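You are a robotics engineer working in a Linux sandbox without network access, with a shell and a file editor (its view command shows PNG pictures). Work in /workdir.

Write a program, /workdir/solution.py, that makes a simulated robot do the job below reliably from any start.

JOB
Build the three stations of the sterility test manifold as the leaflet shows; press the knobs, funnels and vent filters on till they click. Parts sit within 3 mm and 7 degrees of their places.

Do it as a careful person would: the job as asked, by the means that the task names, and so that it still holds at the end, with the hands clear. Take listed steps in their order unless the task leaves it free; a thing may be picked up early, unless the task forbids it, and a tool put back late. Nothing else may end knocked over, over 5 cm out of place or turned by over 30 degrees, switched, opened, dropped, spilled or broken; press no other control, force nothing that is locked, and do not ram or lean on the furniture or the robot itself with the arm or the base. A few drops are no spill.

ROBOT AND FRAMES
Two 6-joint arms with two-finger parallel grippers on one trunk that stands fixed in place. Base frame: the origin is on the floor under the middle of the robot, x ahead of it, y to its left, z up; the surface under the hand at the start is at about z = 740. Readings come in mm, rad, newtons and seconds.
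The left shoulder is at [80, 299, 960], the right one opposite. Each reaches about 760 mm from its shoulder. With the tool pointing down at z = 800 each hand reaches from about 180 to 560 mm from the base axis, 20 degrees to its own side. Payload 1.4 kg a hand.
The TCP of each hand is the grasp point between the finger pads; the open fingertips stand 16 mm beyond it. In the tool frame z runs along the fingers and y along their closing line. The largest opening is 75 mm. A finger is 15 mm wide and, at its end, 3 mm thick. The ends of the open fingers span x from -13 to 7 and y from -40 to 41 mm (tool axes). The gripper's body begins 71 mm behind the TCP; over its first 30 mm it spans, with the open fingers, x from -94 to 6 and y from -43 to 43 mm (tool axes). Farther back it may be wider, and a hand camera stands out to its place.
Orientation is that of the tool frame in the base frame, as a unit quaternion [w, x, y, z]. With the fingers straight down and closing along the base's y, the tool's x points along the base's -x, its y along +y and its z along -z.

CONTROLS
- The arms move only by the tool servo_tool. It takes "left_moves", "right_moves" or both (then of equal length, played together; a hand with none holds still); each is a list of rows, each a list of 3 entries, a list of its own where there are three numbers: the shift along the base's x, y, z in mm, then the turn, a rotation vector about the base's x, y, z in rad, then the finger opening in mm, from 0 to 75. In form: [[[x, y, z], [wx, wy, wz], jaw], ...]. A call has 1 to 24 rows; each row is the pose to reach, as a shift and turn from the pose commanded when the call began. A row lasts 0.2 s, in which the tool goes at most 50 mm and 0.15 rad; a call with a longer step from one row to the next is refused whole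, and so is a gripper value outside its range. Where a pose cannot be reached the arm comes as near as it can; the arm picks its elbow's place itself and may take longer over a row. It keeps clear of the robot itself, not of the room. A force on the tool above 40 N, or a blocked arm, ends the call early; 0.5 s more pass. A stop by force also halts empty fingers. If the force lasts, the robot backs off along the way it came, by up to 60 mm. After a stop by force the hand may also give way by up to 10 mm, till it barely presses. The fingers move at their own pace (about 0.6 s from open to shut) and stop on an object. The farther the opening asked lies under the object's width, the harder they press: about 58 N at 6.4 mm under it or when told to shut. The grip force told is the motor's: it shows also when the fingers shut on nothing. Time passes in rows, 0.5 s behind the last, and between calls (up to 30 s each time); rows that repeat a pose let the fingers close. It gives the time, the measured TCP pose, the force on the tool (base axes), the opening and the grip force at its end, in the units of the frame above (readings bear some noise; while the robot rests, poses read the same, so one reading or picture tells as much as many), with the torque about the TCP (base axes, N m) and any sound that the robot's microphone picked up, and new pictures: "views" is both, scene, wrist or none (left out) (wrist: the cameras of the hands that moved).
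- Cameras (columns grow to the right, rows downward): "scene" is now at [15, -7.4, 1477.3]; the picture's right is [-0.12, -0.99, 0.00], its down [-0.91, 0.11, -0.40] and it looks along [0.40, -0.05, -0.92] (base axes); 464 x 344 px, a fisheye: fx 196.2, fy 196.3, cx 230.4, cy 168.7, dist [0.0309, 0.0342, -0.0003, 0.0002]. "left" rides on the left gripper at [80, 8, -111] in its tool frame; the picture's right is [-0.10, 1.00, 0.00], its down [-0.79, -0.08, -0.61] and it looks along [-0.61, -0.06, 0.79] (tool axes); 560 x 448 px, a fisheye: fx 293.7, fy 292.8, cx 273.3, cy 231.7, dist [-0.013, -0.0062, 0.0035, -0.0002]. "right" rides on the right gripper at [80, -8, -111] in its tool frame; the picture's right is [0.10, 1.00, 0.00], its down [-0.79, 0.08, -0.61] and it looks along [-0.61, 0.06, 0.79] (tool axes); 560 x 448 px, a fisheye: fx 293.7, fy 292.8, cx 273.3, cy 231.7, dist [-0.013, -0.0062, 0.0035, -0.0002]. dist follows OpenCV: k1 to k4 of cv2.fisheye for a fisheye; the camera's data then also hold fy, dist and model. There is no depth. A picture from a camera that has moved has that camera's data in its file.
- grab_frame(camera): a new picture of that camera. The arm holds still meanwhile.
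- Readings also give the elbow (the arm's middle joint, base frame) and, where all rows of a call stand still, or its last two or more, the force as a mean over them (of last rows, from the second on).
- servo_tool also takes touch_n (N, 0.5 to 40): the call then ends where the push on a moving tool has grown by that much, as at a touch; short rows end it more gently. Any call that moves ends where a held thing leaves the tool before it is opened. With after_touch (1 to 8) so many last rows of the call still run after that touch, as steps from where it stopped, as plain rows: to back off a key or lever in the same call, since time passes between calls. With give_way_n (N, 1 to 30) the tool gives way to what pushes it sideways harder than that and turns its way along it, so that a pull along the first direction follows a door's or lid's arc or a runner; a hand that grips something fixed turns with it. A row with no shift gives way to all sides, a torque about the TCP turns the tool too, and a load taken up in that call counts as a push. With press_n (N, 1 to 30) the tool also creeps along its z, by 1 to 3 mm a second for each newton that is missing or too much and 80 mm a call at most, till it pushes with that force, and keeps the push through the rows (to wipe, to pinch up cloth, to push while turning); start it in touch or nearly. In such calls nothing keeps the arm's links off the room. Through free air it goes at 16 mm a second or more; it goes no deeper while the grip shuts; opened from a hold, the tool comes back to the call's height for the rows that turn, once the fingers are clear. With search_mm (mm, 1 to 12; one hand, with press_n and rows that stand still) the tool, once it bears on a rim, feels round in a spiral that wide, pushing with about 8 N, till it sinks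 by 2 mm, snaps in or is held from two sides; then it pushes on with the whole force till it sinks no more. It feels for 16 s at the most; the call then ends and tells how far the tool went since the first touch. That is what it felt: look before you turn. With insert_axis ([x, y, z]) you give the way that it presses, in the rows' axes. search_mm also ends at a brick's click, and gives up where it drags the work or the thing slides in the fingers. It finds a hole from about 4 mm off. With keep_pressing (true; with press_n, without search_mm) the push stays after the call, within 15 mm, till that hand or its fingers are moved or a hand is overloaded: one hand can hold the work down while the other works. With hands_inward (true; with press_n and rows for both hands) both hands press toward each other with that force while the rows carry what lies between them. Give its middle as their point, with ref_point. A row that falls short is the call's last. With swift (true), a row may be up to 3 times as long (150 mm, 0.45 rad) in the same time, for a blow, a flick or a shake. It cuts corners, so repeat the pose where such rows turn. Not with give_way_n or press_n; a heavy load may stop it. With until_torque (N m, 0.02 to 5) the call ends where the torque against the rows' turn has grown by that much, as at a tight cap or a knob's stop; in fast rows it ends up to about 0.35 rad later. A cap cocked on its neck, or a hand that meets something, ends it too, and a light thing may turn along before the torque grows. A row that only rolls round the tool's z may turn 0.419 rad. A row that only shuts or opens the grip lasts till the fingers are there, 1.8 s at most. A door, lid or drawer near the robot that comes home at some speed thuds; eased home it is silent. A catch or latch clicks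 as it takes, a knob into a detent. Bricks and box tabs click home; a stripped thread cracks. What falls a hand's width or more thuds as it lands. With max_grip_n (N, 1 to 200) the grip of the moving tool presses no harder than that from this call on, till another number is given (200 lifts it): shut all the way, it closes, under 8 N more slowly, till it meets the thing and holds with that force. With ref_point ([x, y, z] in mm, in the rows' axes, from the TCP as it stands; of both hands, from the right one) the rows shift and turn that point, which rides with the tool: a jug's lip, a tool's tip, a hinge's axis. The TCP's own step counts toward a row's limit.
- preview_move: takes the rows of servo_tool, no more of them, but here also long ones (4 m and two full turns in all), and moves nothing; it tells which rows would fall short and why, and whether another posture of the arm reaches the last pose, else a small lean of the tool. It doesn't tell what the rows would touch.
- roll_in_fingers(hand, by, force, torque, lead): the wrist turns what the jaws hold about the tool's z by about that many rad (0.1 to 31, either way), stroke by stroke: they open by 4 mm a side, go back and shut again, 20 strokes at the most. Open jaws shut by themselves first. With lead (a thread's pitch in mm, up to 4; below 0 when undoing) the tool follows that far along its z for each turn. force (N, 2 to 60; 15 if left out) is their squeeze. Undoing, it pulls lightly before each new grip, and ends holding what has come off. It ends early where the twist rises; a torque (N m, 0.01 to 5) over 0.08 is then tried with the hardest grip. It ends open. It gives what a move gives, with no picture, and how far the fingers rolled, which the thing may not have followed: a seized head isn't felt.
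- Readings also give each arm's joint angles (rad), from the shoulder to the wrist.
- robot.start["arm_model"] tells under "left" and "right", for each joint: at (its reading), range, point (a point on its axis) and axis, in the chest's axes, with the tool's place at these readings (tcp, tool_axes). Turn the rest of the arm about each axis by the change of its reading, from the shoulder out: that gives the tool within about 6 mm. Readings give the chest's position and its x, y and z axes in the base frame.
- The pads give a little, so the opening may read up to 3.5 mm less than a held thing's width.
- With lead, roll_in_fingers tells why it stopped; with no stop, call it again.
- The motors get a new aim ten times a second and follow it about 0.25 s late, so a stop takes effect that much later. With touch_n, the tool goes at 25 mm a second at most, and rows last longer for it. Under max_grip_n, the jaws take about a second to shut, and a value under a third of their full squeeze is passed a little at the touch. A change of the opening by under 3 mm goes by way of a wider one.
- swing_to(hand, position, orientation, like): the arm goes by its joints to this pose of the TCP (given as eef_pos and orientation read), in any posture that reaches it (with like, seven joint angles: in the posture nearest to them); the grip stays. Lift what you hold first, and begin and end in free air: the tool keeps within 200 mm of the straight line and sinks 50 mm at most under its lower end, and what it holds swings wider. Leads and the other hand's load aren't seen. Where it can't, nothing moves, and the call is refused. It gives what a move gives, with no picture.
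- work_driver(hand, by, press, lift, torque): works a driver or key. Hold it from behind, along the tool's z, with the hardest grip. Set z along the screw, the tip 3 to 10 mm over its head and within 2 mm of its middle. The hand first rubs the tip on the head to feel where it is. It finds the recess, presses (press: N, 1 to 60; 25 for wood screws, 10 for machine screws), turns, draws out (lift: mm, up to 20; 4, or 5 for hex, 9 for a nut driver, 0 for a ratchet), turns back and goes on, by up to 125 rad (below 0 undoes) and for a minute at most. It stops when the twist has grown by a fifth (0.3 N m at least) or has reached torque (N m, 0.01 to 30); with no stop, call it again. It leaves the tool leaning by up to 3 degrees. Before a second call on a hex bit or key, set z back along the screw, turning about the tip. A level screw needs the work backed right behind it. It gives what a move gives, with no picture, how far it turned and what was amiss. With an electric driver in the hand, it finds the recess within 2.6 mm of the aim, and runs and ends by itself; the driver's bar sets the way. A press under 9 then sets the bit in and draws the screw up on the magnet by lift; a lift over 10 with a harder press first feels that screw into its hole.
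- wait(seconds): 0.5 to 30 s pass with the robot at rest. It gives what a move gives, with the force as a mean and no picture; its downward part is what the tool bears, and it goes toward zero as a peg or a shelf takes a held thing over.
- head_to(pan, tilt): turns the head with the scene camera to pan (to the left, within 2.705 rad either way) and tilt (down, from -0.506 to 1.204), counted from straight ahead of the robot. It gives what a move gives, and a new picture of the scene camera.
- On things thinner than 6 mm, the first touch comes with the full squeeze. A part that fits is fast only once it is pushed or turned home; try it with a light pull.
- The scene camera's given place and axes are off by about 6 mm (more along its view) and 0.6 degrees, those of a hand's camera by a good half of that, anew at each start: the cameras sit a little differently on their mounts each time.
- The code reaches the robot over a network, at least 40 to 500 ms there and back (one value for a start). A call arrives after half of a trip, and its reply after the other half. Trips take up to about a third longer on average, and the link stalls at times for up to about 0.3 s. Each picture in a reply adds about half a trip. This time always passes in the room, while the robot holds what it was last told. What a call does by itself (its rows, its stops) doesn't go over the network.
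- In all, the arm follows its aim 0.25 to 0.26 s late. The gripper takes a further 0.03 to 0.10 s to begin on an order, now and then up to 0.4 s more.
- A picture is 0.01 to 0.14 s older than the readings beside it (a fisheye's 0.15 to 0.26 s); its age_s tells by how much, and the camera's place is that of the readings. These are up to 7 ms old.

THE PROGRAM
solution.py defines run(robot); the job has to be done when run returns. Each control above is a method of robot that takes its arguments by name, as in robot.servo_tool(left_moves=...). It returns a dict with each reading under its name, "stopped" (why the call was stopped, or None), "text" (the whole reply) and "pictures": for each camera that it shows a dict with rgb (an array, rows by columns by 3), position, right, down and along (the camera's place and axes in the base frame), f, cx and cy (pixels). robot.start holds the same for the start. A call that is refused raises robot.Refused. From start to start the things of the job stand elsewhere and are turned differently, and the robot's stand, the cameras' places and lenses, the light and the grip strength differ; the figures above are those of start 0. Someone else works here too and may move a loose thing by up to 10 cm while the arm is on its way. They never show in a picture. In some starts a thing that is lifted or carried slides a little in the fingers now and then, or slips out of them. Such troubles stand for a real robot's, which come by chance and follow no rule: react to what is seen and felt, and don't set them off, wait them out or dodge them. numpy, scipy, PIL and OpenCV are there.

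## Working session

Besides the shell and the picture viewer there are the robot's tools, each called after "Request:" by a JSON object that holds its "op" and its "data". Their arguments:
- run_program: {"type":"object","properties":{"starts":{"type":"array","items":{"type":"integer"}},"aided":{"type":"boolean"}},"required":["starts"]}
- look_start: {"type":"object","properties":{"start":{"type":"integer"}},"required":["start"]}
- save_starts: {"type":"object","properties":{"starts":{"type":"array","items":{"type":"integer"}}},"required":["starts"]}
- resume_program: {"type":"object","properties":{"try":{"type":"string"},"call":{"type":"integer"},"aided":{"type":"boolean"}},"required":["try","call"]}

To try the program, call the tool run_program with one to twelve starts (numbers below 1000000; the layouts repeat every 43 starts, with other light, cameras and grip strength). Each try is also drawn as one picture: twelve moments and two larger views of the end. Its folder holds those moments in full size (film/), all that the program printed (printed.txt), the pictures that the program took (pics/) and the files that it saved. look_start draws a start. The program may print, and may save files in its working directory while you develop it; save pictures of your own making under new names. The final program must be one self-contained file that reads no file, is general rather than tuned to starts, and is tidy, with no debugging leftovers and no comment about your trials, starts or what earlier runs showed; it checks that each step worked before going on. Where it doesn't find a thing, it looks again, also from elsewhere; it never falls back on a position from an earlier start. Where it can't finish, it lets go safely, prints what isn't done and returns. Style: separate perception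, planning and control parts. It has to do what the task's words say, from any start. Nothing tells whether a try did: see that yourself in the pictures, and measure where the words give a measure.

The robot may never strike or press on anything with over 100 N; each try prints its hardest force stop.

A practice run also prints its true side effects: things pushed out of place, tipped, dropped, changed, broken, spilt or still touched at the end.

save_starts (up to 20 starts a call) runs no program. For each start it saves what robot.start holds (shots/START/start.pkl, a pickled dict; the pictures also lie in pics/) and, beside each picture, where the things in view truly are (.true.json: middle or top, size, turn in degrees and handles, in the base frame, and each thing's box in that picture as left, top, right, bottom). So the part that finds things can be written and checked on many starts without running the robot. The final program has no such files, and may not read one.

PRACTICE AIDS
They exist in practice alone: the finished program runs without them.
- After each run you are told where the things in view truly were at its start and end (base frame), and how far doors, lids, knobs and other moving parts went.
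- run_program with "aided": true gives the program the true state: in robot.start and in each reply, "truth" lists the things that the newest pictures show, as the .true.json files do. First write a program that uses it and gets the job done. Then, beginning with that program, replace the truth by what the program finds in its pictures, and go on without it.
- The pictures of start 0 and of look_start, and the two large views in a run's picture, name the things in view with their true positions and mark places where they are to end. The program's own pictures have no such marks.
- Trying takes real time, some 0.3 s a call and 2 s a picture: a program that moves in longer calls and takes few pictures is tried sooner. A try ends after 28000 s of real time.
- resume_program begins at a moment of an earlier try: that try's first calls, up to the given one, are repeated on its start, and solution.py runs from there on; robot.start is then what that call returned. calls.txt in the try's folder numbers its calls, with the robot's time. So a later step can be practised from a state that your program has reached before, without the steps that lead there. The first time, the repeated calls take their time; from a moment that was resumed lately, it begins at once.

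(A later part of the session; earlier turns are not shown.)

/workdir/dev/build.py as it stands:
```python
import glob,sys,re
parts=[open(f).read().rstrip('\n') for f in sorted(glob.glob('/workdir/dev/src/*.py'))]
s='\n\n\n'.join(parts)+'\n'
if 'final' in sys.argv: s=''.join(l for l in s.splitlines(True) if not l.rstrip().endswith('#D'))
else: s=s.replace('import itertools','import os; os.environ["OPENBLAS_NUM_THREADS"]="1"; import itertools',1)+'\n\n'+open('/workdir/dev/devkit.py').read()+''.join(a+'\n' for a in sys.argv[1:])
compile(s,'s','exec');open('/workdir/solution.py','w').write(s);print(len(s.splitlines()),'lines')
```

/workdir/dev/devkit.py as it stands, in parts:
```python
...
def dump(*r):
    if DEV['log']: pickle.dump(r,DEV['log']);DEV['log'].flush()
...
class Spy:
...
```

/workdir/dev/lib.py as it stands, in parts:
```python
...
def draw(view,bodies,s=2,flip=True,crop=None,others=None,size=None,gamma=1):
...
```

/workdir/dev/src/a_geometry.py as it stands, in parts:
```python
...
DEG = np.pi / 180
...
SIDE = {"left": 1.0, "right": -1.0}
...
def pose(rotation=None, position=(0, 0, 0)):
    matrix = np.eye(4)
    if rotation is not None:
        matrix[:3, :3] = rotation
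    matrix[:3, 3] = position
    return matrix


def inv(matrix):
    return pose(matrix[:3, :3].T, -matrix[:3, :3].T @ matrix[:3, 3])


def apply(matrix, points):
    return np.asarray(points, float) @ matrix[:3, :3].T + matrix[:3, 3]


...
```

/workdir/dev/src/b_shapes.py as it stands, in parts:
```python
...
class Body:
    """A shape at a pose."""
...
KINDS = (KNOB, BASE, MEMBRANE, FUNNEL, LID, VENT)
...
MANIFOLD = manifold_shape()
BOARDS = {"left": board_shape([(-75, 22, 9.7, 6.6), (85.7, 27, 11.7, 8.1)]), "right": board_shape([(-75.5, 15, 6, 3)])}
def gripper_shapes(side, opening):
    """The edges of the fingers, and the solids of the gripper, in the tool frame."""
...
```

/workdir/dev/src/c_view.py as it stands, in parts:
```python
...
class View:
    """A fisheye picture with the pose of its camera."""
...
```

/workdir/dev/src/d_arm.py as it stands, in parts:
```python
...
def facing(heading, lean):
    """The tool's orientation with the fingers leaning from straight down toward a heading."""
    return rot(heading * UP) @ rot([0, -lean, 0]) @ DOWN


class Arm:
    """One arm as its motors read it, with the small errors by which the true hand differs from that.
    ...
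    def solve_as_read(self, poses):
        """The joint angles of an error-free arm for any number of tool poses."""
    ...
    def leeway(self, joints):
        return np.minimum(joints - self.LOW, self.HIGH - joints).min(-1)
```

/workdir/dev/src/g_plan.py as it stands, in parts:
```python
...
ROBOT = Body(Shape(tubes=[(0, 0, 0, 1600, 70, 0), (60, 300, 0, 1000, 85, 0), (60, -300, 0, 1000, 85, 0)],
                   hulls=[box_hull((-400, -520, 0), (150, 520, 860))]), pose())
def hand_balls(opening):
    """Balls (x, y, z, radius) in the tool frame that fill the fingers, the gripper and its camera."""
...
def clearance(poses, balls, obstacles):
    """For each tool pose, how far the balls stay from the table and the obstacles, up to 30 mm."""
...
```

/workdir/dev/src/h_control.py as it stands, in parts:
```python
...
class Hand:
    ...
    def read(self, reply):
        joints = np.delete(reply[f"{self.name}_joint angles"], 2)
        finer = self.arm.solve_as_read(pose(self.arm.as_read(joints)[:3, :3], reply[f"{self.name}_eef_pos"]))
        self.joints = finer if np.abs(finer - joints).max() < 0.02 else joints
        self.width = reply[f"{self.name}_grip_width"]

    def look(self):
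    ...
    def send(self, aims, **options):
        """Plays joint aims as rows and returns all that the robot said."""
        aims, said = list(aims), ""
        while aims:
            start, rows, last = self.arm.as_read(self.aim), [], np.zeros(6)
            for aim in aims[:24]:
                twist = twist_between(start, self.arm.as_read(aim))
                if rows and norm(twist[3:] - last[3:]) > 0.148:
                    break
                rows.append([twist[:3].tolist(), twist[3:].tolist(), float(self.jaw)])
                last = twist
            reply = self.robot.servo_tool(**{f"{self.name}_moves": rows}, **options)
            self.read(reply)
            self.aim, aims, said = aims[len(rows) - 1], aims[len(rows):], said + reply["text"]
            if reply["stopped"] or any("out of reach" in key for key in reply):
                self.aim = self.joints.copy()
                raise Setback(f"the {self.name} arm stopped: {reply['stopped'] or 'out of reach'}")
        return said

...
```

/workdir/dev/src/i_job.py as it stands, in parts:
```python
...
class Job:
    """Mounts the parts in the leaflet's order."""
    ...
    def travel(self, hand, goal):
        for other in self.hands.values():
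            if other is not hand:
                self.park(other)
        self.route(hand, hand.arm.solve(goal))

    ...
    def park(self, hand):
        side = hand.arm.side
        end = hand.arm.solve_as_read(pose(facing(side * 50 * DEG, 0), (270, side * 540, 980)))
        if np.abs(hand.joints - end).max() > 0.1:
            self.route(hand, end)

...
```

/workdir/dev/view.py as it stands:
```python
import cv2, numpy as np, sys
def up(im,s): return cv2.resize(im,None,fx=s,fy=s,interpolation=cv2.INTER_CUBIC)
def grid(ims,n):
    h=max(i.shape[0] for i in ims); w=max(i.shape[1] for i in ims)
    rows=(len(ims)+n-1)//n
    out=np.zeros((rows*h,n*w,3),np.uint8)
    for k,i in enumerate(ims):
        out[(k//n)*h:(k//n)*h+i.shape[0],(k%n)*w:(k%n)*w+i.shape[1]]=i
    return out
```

```bash
cd /workdir; tail -n +91 runs/009_start0/dbg.txt | grep -v -E "settle|register|held pic|support" | cut -c1-150; grep -E "held pic|support" runs/009_start0/dbg.txt | tail -n +12 | awk 'NR%3==0' | cut -c1-110; cd dev; cat >> lib.py <<'E'
def readlog(run):
    out=[]
    with open(f'/workdir/runs/{run}/log.pkl','rb') as f:
        while True:
            try: out.append(pickle.load(f))
            except Exception: return out
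def load_view(run,n,cam=None):
    f=glob.glob(f'/workdir/runs/{run}/pics/{n:03d}_{cam or "*"}.png')[0];P=json.load(open(f[:-4]+'.json'));P['rgb']=cv2.imread(f)[:,:,::-1]
    v=View(P);v.number=n;return v
SHAPES={**{k.name:k.shape for k in KINDS},'manifold':MANIFOLD,**{n+' board':b for n,b in BOARDS.items()}}
def restore(run,r):
    v=load_view(run,r['pic']);v.pose=r['cam']
    v.screens=[Body(SHAPES[n] if n!='?' else gripper_shapes(SIDE[r['hand']],r['width'])[1],p) for n,p in r['screens']]
    return v,[Body(SHAPES[n],p) for n,p in r['bodies'] if n!='?'],[Body(SHAPES[n],p) for n,p in r['others'] if n!='?']
E
python3 - <<'E'
from lib import *
L=[r for r in readlog('009_start0') if r[0]=='call']
A=np.array([[b[2]=='grab_frame',b[2]!='grab_frame',len(list(b[3].values())[0])*.2 if b[2]=='servo_tool' else 0,b[5]-a[5]-(b[6]-a[6])] for a,b in zip(L,L[1:])],float)
print(np.linalg.lstsq(A[:,:3],A[:,3],rcond=None)[0],A.sum(0),L[-1][5:])
E
ls ../runs/009_start0/pics | sed -n 7,16p; cat ../runs/009_start0/pics/007_left.json
```

```text
[107 154s]   hover off [-1.01  0.18  3.66] tilt 0.7
[109 156s]   hover off [-0.23 -0.44  4.72] tilt 0.6
[110 159s]   entered to 5.7 of 4.0 force [ 1.31 -0.71 -4.54] off [ 0.55 -0.57]
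[111 163s]   wiggled to 5.5 force [-0.62  0.37 -3.22] off [ 3.48 -2.37]
[113 164s]   on rim, off [ 3.86 -2.1   2.42]
[118 169s]   hover off [0.46 0.29 5.11] tilt 1.1
[119 172s]   entered to 5.5 of 4.0 force [ 1.53 -0.72 -4.64] off [0.51 0.08]
[120 177s]   wiggled to 5.0 force [-0.39  0.15 -3.44] off [ 2.22 -0.09]
[122 178s]   on rim, off [3.45 0.05 2.16]
[129 185s]   hover off [0.61 1.24 4.13] tilt 2.1
[131 186s]   hover off [0.51 1.14 4.18] tilt 2.1
[134 189s]   hover off [ 0.59 -1.47  4.39] tilt 2.3
[136 191s]   hover off [-0.36 -0.99  3.49] tilt 2.2
[137 193s]   entered to 5.8 of 4.0 force [ 1.53 -0.54 -4.55] off [ 0.34 -2.04]
[138 198s]   wiggled to 4.8 force [-0.29  0.88 -3.07] off [ 0.   -6.25]
[140 199s]   on rim, off [ 1.13 -4.71  1.12]
[147 206s]   hover off [ 1.13 -0.68  5.17] tilt 4.4
[148 206s]   hover off [ 1.08 -0.65  5.15] tilt 4.4
[149 206s]   hover off [ 1.13 -0.7   5.1 ] tilt 4.4
[150 206s]   hover off [ 1.08 -0.64  5.09] tilt 4.5
[151 211s]   entered to 6.0 of 4.0 force [ 1.83 -0.81 -4.92] off [ 1.91 -1.33]
[152 216s]   wiggled to 5.7 force [-0.14  0.13 -3.75] off [ 2.46 -1.25]
[154 217s]   on rim, off [ 2.75 -1.18  2.45]
[157 221s]   slid to 5.6 force [ 1.7  -0.66 -4.34]
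[158 223s]   pressed 6 to 4.6 force [ 0.08  0.43 -5.67] ['left_ft_force: [-3.3, 3.0, 5.6]']
[161 225s]   seated off [ 3.17 -1.54  6.57] tilt 5.9
[164 229s]   CHECK pic 164 score 0.70 [-0.67  0.34 -0.64 -0.18  0.33 -0.  ]
[164 229s] ===== filter funnel 0.3934204464271973 ('left', array([ 240., -187.,  740.]), array([ 1.22,  0.91,  1.24,  0.57,  1.48, -0.22]), 'lean', 23
[166 233s] part pic 166 score 0.56 n 329 tilt 0.7 [ 233.14 -191.3   744.19] [-6.86 -4.3   4.19 -0.64  0.24  0.  ]
[169 236s] part pic 169 score 0.55 n 327 tilt 0.9 [ 234.65 -190.25  745.46] [ 1.44  0.93  1.57 -0.55  0.08  0.  ]
[174 242s] closed 53.8 55.0
[181 252s]   hover off [-0.47  1.01  3.45] tilt 0.5
[186 257s]   hover off [1.59 0.12 5.6 ] tilt 0.5
[190 261s]   hover off [ 0.39 -0.22  4.62] tilt 0.3
[191 264s]   entered to 2.7 of 8.5 force [ 0.22 -0.15 -1.19] off [-0.49  0.37]
[192 265s]   slid to -0.1 force [ 0.38 -0.1  -1.47]
[193 266s]    EXTRA {'heard': 'snap'}
[193 266s]   pressed 6 to -1.8 force [-0.3   0.09 -5.28] ['left_ft_force: [2.9, -1.4, 5.1]']
[194 268s]   pressed 12 to -3.1 force [ -0.14   0.05 -11.65] ['left_ft_force: [5.1, -2.2, 11.1]']
[195 269s]   pressed 18 to -5.0 force [ -0.17   0.04 -17.55] ['left_ft_force: [-2.2, 0.5, 16.8]']
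[196 271s]   pressed 24 to -7.6 force [ -0.21   0.27 -23.24] ['left_ft_force: [-1.1, -0.1, 22.4]']
[197 272s]   pressed 30 to -13.4 force [ -0.75   0.53 -27.85] ['left_ft_force: [-0.1, -0.5, 26.2]']
[200 276s]   seated off [-0.47  0.16  0.18] tilt 0.3
[203 279s]   CHECK pic 203 score 0.52 [-0.3  -0.07  0.18 -0.11  0.17  0.  ]
[203 279s] ===== funnel lid 1.9861729260798502 ('left', array([256. , -85. , 739.5]), array([ 1.12,  0.76,  1.66,  0.42,  1.55, -0.13]), 'lean', 15)
[205 284s] part pic 205 score 0.61 n 259 tilt 1.5 [250.24 -87.28 742.88] [-5.76 -2.28  3.38 -0.95  1.13  0.  ]
[208 287s] part pic 208 score 0.57 n 269 tilt 0.9 [250.58 -87.88 742.35] [ 0.13 -1.   -0.76 -0.7   0.19  0.  ]
[213 293s] closed 53.1 54.6
[224 307s]   hover off [0.38 0.51 3.38] tilt 0.3
[225 309s]   entered to 4.3 of 7.5 force [ 0.26 -0.12 -2.04] off [0.2 0.3]
[226 310s]   slid to 4.0 force [ 0.55 -0.24 -2.95]
[227 312s]   pressed 6 to 2.9 force [-0.21 -0.24 -5.58] ['left_ft_force: [-7.8, 3.0, 3.0]']
[230 314s]   seated off [ 0.87 -0.4   6.44] tilt 0.1
[233 318s]   CHECK pic 233 score 0.68 [-0.41  0.77  1.05 -0.56 -0.1   0.  ]
[233 318s] ===== vent filter 1.689590752781002 ('left', array([245.,   7., 740.]), array([ 1.03,  0.51,  2.11,  0.22,  1.53, -0.21]), 'lean', 15)
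[235 322s] part pic 235 score 0.73 n 215 tilt 2.4 [241.02   2.24 739.57] [-3.98 -4.76 -0.43 -2.36  0.    0.  ]
[238 325s] part pic 238 score 0.68 n 213 tilt 1.2 [241.43   3.31 740.34] [ 0.5  -0.02  0.23 -1.05  0.14 -0.  ]
[240 328s] closed 26.5 28.0
[251 341s]   hover off [-2.02  1.16 -0.45] tilt 0.9
[253 343s]   hover off [-0.13  0.05  5.02] tilt 1.0
[254 346s]   entered to 3.5 of 8.5 force [ 0.17 -0.06 -1.51] off [ 0.26 -0.49]
[255 347s]   slid to 1.2 force [ 0.21 -0.11 -1.67]
[256 348s]    EXTRA {'heard': 'snap'}
[256 348s]   pressed 6 to -1.2 force [-0.2   0.09 -5.19] ['left_ft_force: [-3.0, 1.3, 3.0]']
[257 350s]   pressed 12 to -2.3 force [  0.03   0.04 -11.84] ['left_ft_force: [-2.5, 1.1, 11.4]']
[258 351s]   pressed 18 to -3.7 force [ -0.03   0.17 -17.67] ['left_ft_force: [-0.8, 1.2, 17.3]']
[259 352s]   pressed 24 to -5.1 force [ -0.15   0.02 -23.49] ['left_ft_force: [-2.7, 2.2, 22.0]']
[260 353s]   pressed 30 to -11.1 force [ -0.47   0.38 -28.15] ['left_ft_force: [-0.5, -0.4, 25.8]']
[263 356s]   seated off [ 1.36 -0.3  -0.01] tilt 0.7
[266 360s]   CHECK pic 266 score 0.74 [ 1.59 -0.07  0.18 -0.74 -0.78  0.  ]
[102 149s] support score 0.59 n 212 [ 0.34 -0.18 -0.25 -0.07 -0.02  0.  ]
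[109 156s] held pic 109 score 0.71 n 168 in tool [ 0.07 -0.   -0.1   0.03  0.06 -0.01] sd [0.54 0.31 0.37 0.45
[113 164s] support score 0.56 n 178 [ 0.43 -0.39  0.01 -0.13 -0.26  0.  ]
[118 169s] held pic 118 score 0.71 n 168 in tool [ 0.05  0.02 -0.06  0.    0.04 -0.  ] sd [0.55 0.31 0.36 0.45
[122 178s] support score 0.57 n 175 [ 0.51 -0.28  0.01  0.21 -0.18 -0.  ]
[129 185s] held pic 129 score 0.71 n 168 in tool [ 0.07  0.03 -0.09 -0.03  0.03  0.01] sd [0.56 0.31 0.35 0.45
[131 186s] support score 0.57 n 172 [ 0.56 -0.33 -0.12  0.24 -0.32  0.  ]
[136 191s] held pic 136 score 0.71 n 168 in tool [ 0.03  0.01 -0.04 -0.   -0.    0.  ] sd [0.56 0.31 0.34 0.45
[140 199s] support score 0.51 n 170 [ 0.65 -0.92  0.36  0.58 -0.14  0.  ]
[147 206s] held pic 147 score 0.70 n 168 in tool [ 0.04 -0.02 -0.04 -0.01  0.04  0.01] sd [0.57 0.32 0.33 0.45
[148 206s] support score 0.54 n 179 [ 0.63 -0.57 -0.17  0.23 -0.31  0.  ]
[150 206s] held pic 150 score 0.70 n 168 in tool [ 0.01  0.01 -0.03 -0.01 -0.01  0.  ] sd [0.57 0.32 0.33 0.45
[154 217s] support score 0.53 n 175 [ 0.87 -0.5  -0.19 -0.02 -0.2   0.  ]
[161 225s] held pic 161 score 0.69 n 168 in tool [ 0.03 -0.01 -0.03 -0.02  0.04  0.01] sd [0.58 0.32 0.31 0.46
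[178 250s] held pic 178 score 0.50 n 281 in tool [ 0.07  0.03  0.12 -0.02  0.06  0.01] sd [0.26 0.19 0.21 0.19
[181 252s] support score 0.63 n 93 [ 0.47 -0.2   0.19  0.12  0.23 -0.  ]
[190 261s] held pic 190 score 0.51 n 280 in tool [-0.02 -0.08  0.05  0.08  0.03 -0.03] sd [0.25 0.2  0.21 0.19
[200 276s] support score 0.72 n 34 [ 0.   -0.03  0.01  0.    0.01  0.  ]
[217 299s] support score 0.59 n 268 [-0.14 -0.11  0.11 -0.14  0.1  -0.  ]
[230 314s] held pic 230 score 0.61 n 240 in tool [-0.09 -0.01  0.09 -0.   -0.05  0.  ] sd [0.4  0.27 0.35 0.41
[244 334s] held pic 244 score 0.60 n 173 in tool [-0.09 -0.17  0.05  0.67 -0.16 -0.16] sd [0.64 0.38 0.51 0.61
[251 341s] support score 0.63 n 153 [-0.22  0.55  0.5  -0.2  -0.05 -0.  ]
[263 356s] held pic 263 score 0.66 n 171 in tool [ 0.11 -0.14 -0.14  0.36 -0.13 -0.09] sd [0.62 0.36 0.51 0.6 
[1.62 1.4  1.35] [ 74.   191.   190.2  643.76] (670.8250031471252, 24.084292513)
004_scene.json
004_scene.png
006_left.json
006_left.png
009_left.json
009_left.png
011_left.json
011_left.png
014_left.json
014_left.pngcat: ../runs/009_start0/pics/007_left.json: No such file or directory
```

View /workdir/runs/009_start0/film.png

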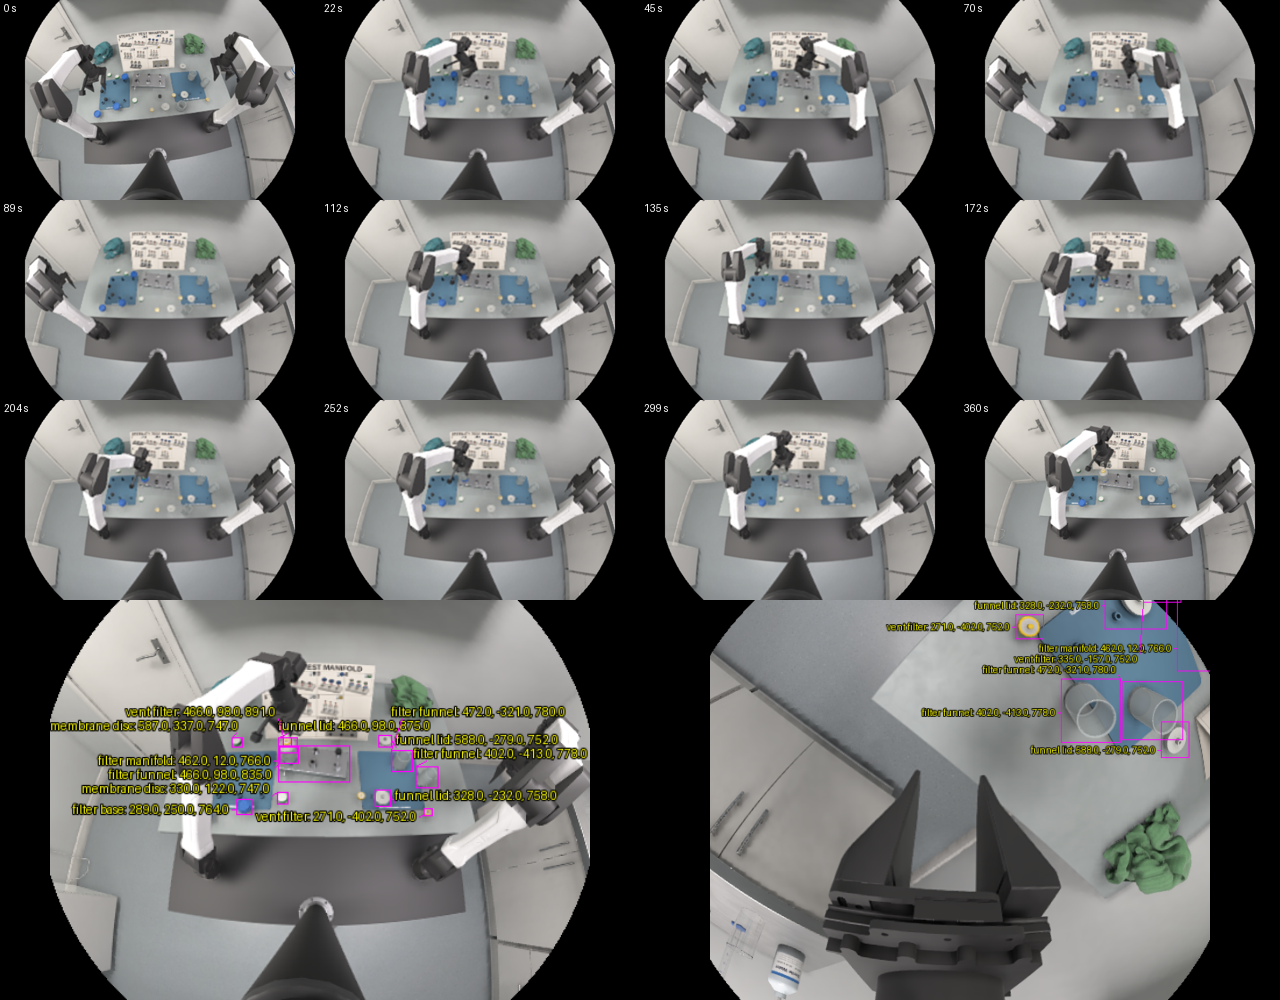

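```bash
cd /workdir/dev; sed -i 's/pics\/{n:03d}_/pics\/{n-1:03d}_/' lib.py; grep -E "^\[(20[89]|21[0-5]) " ../runs/009_start0/dbg.txt | cut -c1-130; cat > g2.py <<'E'
from lib import *
run='009_start0';F=[r[1] for r in readlog(run) if r[0]=='fit'];ims=[]
for r in F:
    if r['who']=='fit_held' and r['pic'] in (48,85,161,200,230,263):
        v,b,o=restore(run,r);g=r['mount']@inv(v.pose)@b[0].pose;k=[k for k in KINDS if k.shape is b[0].shape][0]
        print(k.name,'pinch in tool',apply(g,(0,0,k.hold)),'corner z in part',apply(inv(g),[(6,0,14.3),(3,0,16)])[:,2])
        ims.append(draw(v,[],3)[450:1050,520:1180])
cv2.imwrite('../v/a.png',grid(ims,3))
E
python3 g2.py
```

```text
[208 287s] part pic 208 score 0.57 n 269 tilt 0.9 [250.58 -87.88 742.35] [ 0.13 -1.   -0.76 -0.7   0.19  0.  ]
[208 287s]    settle [-0.6  -1.41 -1.94]
[209 288s]    settle [ 0.3  -2.35  2.21]
[210 290s]    settle [-1.53  2.17  0.11]
[211 290s]    settle [ 0.48 -0.76  1.9 ]
[213 293s] closed 53.1 54.6
[215 295s] held pic 215 score 0.57 n 239 in tool [-0.85 -0.1  -1.46  0.2  -0.25 -0.05] sd [0.19 0.52 0.4  0.46 0.43 0.7 ]
valve knob pinch in tool [-0.57  0.02 11.74] corner z in part [17.17 16.4 ]Traceback (most recent call last):
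  File "/workdir/dev/g2.py", line 5, in <module>
    v,b,o=restore(run,r);g=r['mount']@inv(v.pose)@b[0].pose;k=[k for k in KINDS if k.shape is b[0].shape][0]
          ~~~~~~~^^^^^^^
  File "/workdir/dev/lib.py", line 36, in restore
    v=load_view(run,r['pic']);v.pose=r['cam']
  File "/workdir/dev/lib.py", line 32, in load_view
    f=glob.glob(f'/workdir/runs/{run}/pics/{n-1:03d}_{cam or "*"}.png')[0];P=json.load(open(f[:-4]+'.json'));P['rgb']=cv2.imread(f)[:,:,::-1]
      ~~~~~~~~~~~~~~~~~~~~~~~~~~~~~~~~~~~~~~~~~~~~~~~~~~~~~~~~~~~~~~~~~^^^
IndexError: list index out of range
```

View /workdir/v/a.png

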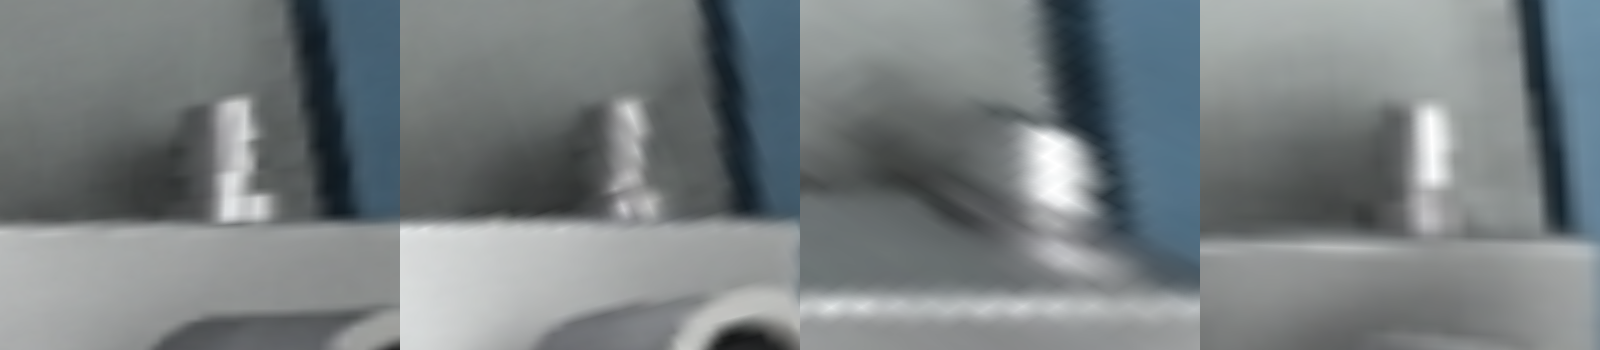

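```bash
cd /workdir; ls runs/009_start0/pics/*.png | xargs -n1 basename | tr '\n' ' '; ls runs/009_start0 runs/009_start0/film; df -h /workdir | tail -1; du -sh runs/*; sed -n '158,162p' runs/009_start0/calls.txt
```

```text
000_left.png 000_right.png 000_scene.png 004_scene.png 006_left.png 009_left.png 011_left.png 014_left.png 019_right.png 022_right.png 024_right.png 027_right.png 029_right.png 033_right.png 036_right.png 039_right.png 047_right.png 059_right.png 063_right.png 067_left.png 071_left.png 075_left.png 077_left.png 085_left.png 091_left.png 096_left.png 097_left.png 104_left.png 107_left.png 110_left.png 113_left.png 121_left.png 123_left.png 129_left.png 131_left.png 136_left.png 138_left.png 141_left.png 146_left.png 148_left.png 154_left.png 156_left.png 159_left.png 161_left.png 166_left.png 168_left.png 174_left.png 175_left.png 176_left.png 177_left.png 182_left.png 184_left.png 189_left.png 193_left.png 195_left.png 198_left.png 206_left.png 208_left.png 212_left.png 217_left.png 221_left.png 232_left.png 235_left.png 238_left.png 241_left.png 248_left.png 251_left.png 258_left.png 264_left.png 268_left.png 270_left.png 273_left.png 277_left.png 280_left.png 287_left.png 289_left.png 300_left.png 303_left.png runs/009_start0:
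calls.txt
dbg.txt
film
film.png
log.pkl
pics
printed.txt
solution.py

runs/009_start0/film:
00_0s.png
01_22s.png
02_45s.png
03_70s.png
04_89s.png
05_112s.png
06_135s.png
07_172s.png
08_204s.png
09_252s.png
10_299s.png
11_360s.png
/dev/vda        252G  1.8G   80G   3% /
876K	runs/002_start0
14M	runs/004_start0
41M	runs/005_start0
45M	runs/006_start16
47M	runs/006_start2
45M	runs/006_start4
45M	runs/006_start7
9.5M	runs/007_start0
10M	runs/007_start2
6.7M	runs/008_start0
7.0M	runs/008_start43
28M	runs/009_start0
158 222.7 s servo_tool
159 224.0 s servo_tool
160 225.1 s servo_tool
161 225.2 s grab_frame
162 226.9 s servo_tool
```

```bash
cd /workdir/dev; python3 - <<'E'
s=open('lib.py').read()
a=s.index('def load_view');b=s.index('SHAPES=')
s=s[:a]+'''_PICS={}
def picmap(run):
    if run not in _PICS:
        fs=sorted([f for f in glob.glob(f'/workdir/runs/{run}/pics/*.png') if '/000_' not in f],key=lambda f:int(os.path.basename(f).split('_')[0]))
        _PICS[run]=dict(zip([r[1] for r in readlog(run) if r[0]=='call' and r[2] in ('grab_frame','head_to')],fs))
    return _PICS[run]
def load_pic(run,n):
    f=picmap(run)[n];P=json.load(open(f[:-4]+'.json'));P['rgb']=cv2.imread(f)[:,:,::-1];return P
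def load_view(run,n):
    v=View(load_pic(run,n));v.number=n;return v
'''+s[b:]
open('lib.py','w').write(s)
E
python3 g2.py
```

```text
valve knob pinch in tool [-0.57  0.02 11.74] corner z in part [17.17 16.4 ]
filter base pinch in tool [ 0.95 -0.38 10.47] corner z in part [16.89 16.12]
membrane disc pinch in tool [-3.69 -0.35  7.8 ] corner z in part [-0.09 -0.58]
filter funnel pinch in tool [-2.25 -0.42 12.32] corner z in part [41.03 40.6 ]
funnel lid pinch in tool [-1.97 -0.11  8.8 ] corner z in part [4.72 3.8 ]
vent filter pinch in tool [-1.71 -0.28  9.17] corner z in part [4.22 3.28]
```

View /workdir/v/a.png

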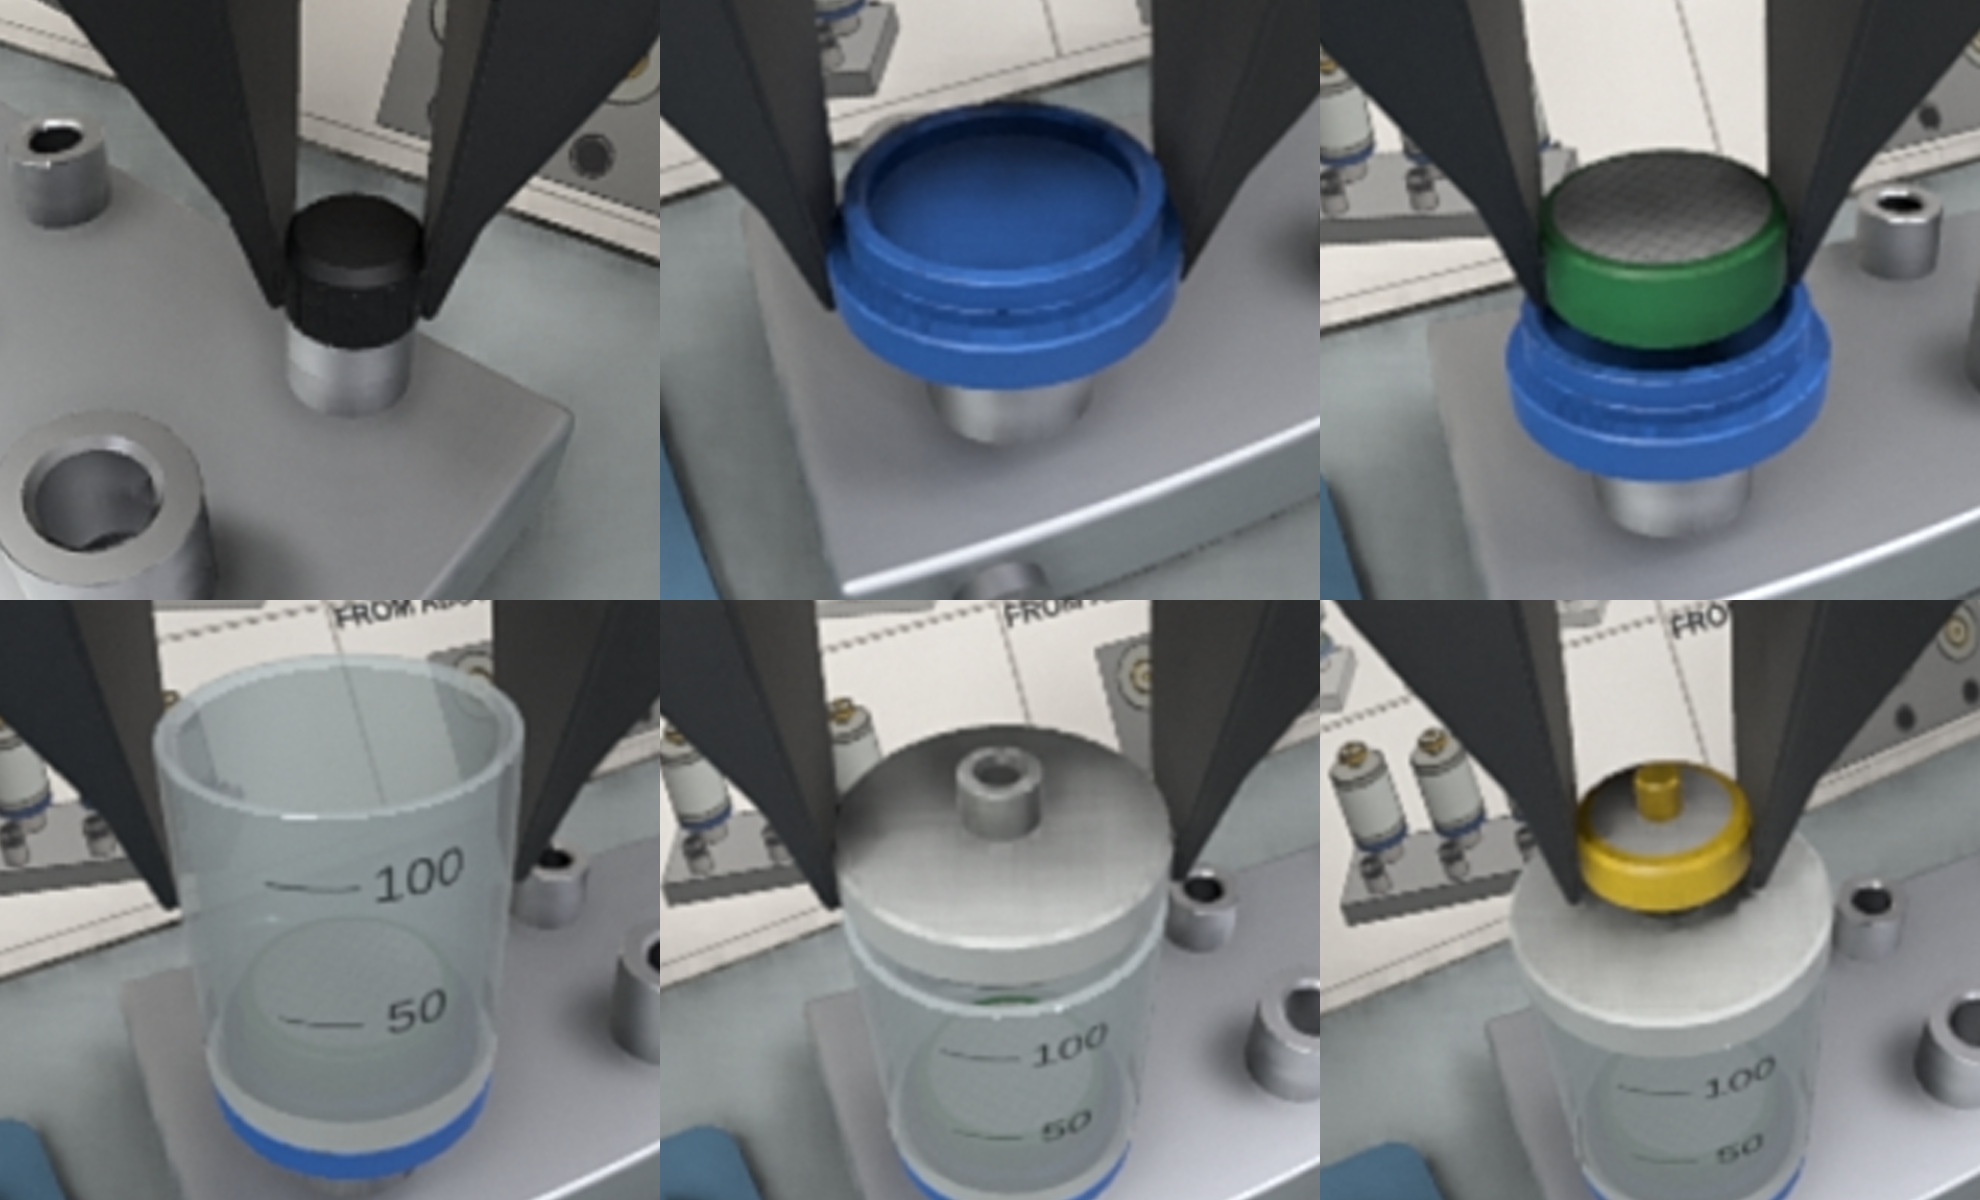

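```bash
cd /workdir/dev; cat >> devkit.py <<'E'
SURVEY=((280,470,950,10,-5),(280,150,950,-15,-5),(430,120,920,-20,10),(480,230,920,-95,0),(460,420,920,85,0),(450,400,900,5,15))
def survey_only(robot):
    robot=Spy(robot);job=Job(robot)
    for h in job.hands.values(): job.park(h)
    robot.head_to(pan=0,tilt=1.1)
    for h in job.hands.values():
        s=h.arm.side
        for x,y,z,hd,tl in SURVEY:
            job.travel(h,pose(facing(s*hd*DEG,tl*DEG),(x,s*y,z)));v=h.look();dump('view',v.number,h.name,h.joints,h.width)
E
sed -i 's/^            self.read(reply)$/            dump("move", self.name, self.joints, self.aim, aims[:len(rows)], self.droop.copy())  #D\n            self.read(reply)\n            dump("moved", self.joints)  #D/' src/h_control.py
python3 - <<'E'
from lib import *
a=Arm('left')
for x,y,z,hd,tl in SURVEY:
    T=pose(facing(hd*DEG,tl*DEG),(x,y,z));q=a.solve_as_read(T);print(q,a.leeway(q).round(2),clearance(T[None],hand_balls(75),[ROBOT]))
E
python3 build.py run=survey_only
```

```text
[-0.58  0.25  1.68  1.29  1.6  -0.4 ] 0.24 [30.]
[0.54 0.22 1.72 1.29 1.55 0.28] 0.25 [30.]
[0.45 0.57 1.32 1.08 1.59 0.1 ] 0.45 [30.]
[ 0.27  0.65  1.2   1.29  1.57 -1.39] 0.25 [30.]
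[-0.39  0.67  1.17  1.3   1.57  1.1 ] 0.23 [30.]
[-0.25  0.46  1.57  0.86  1.53 -0.16] 0.68 [30.]
1250 lines
```

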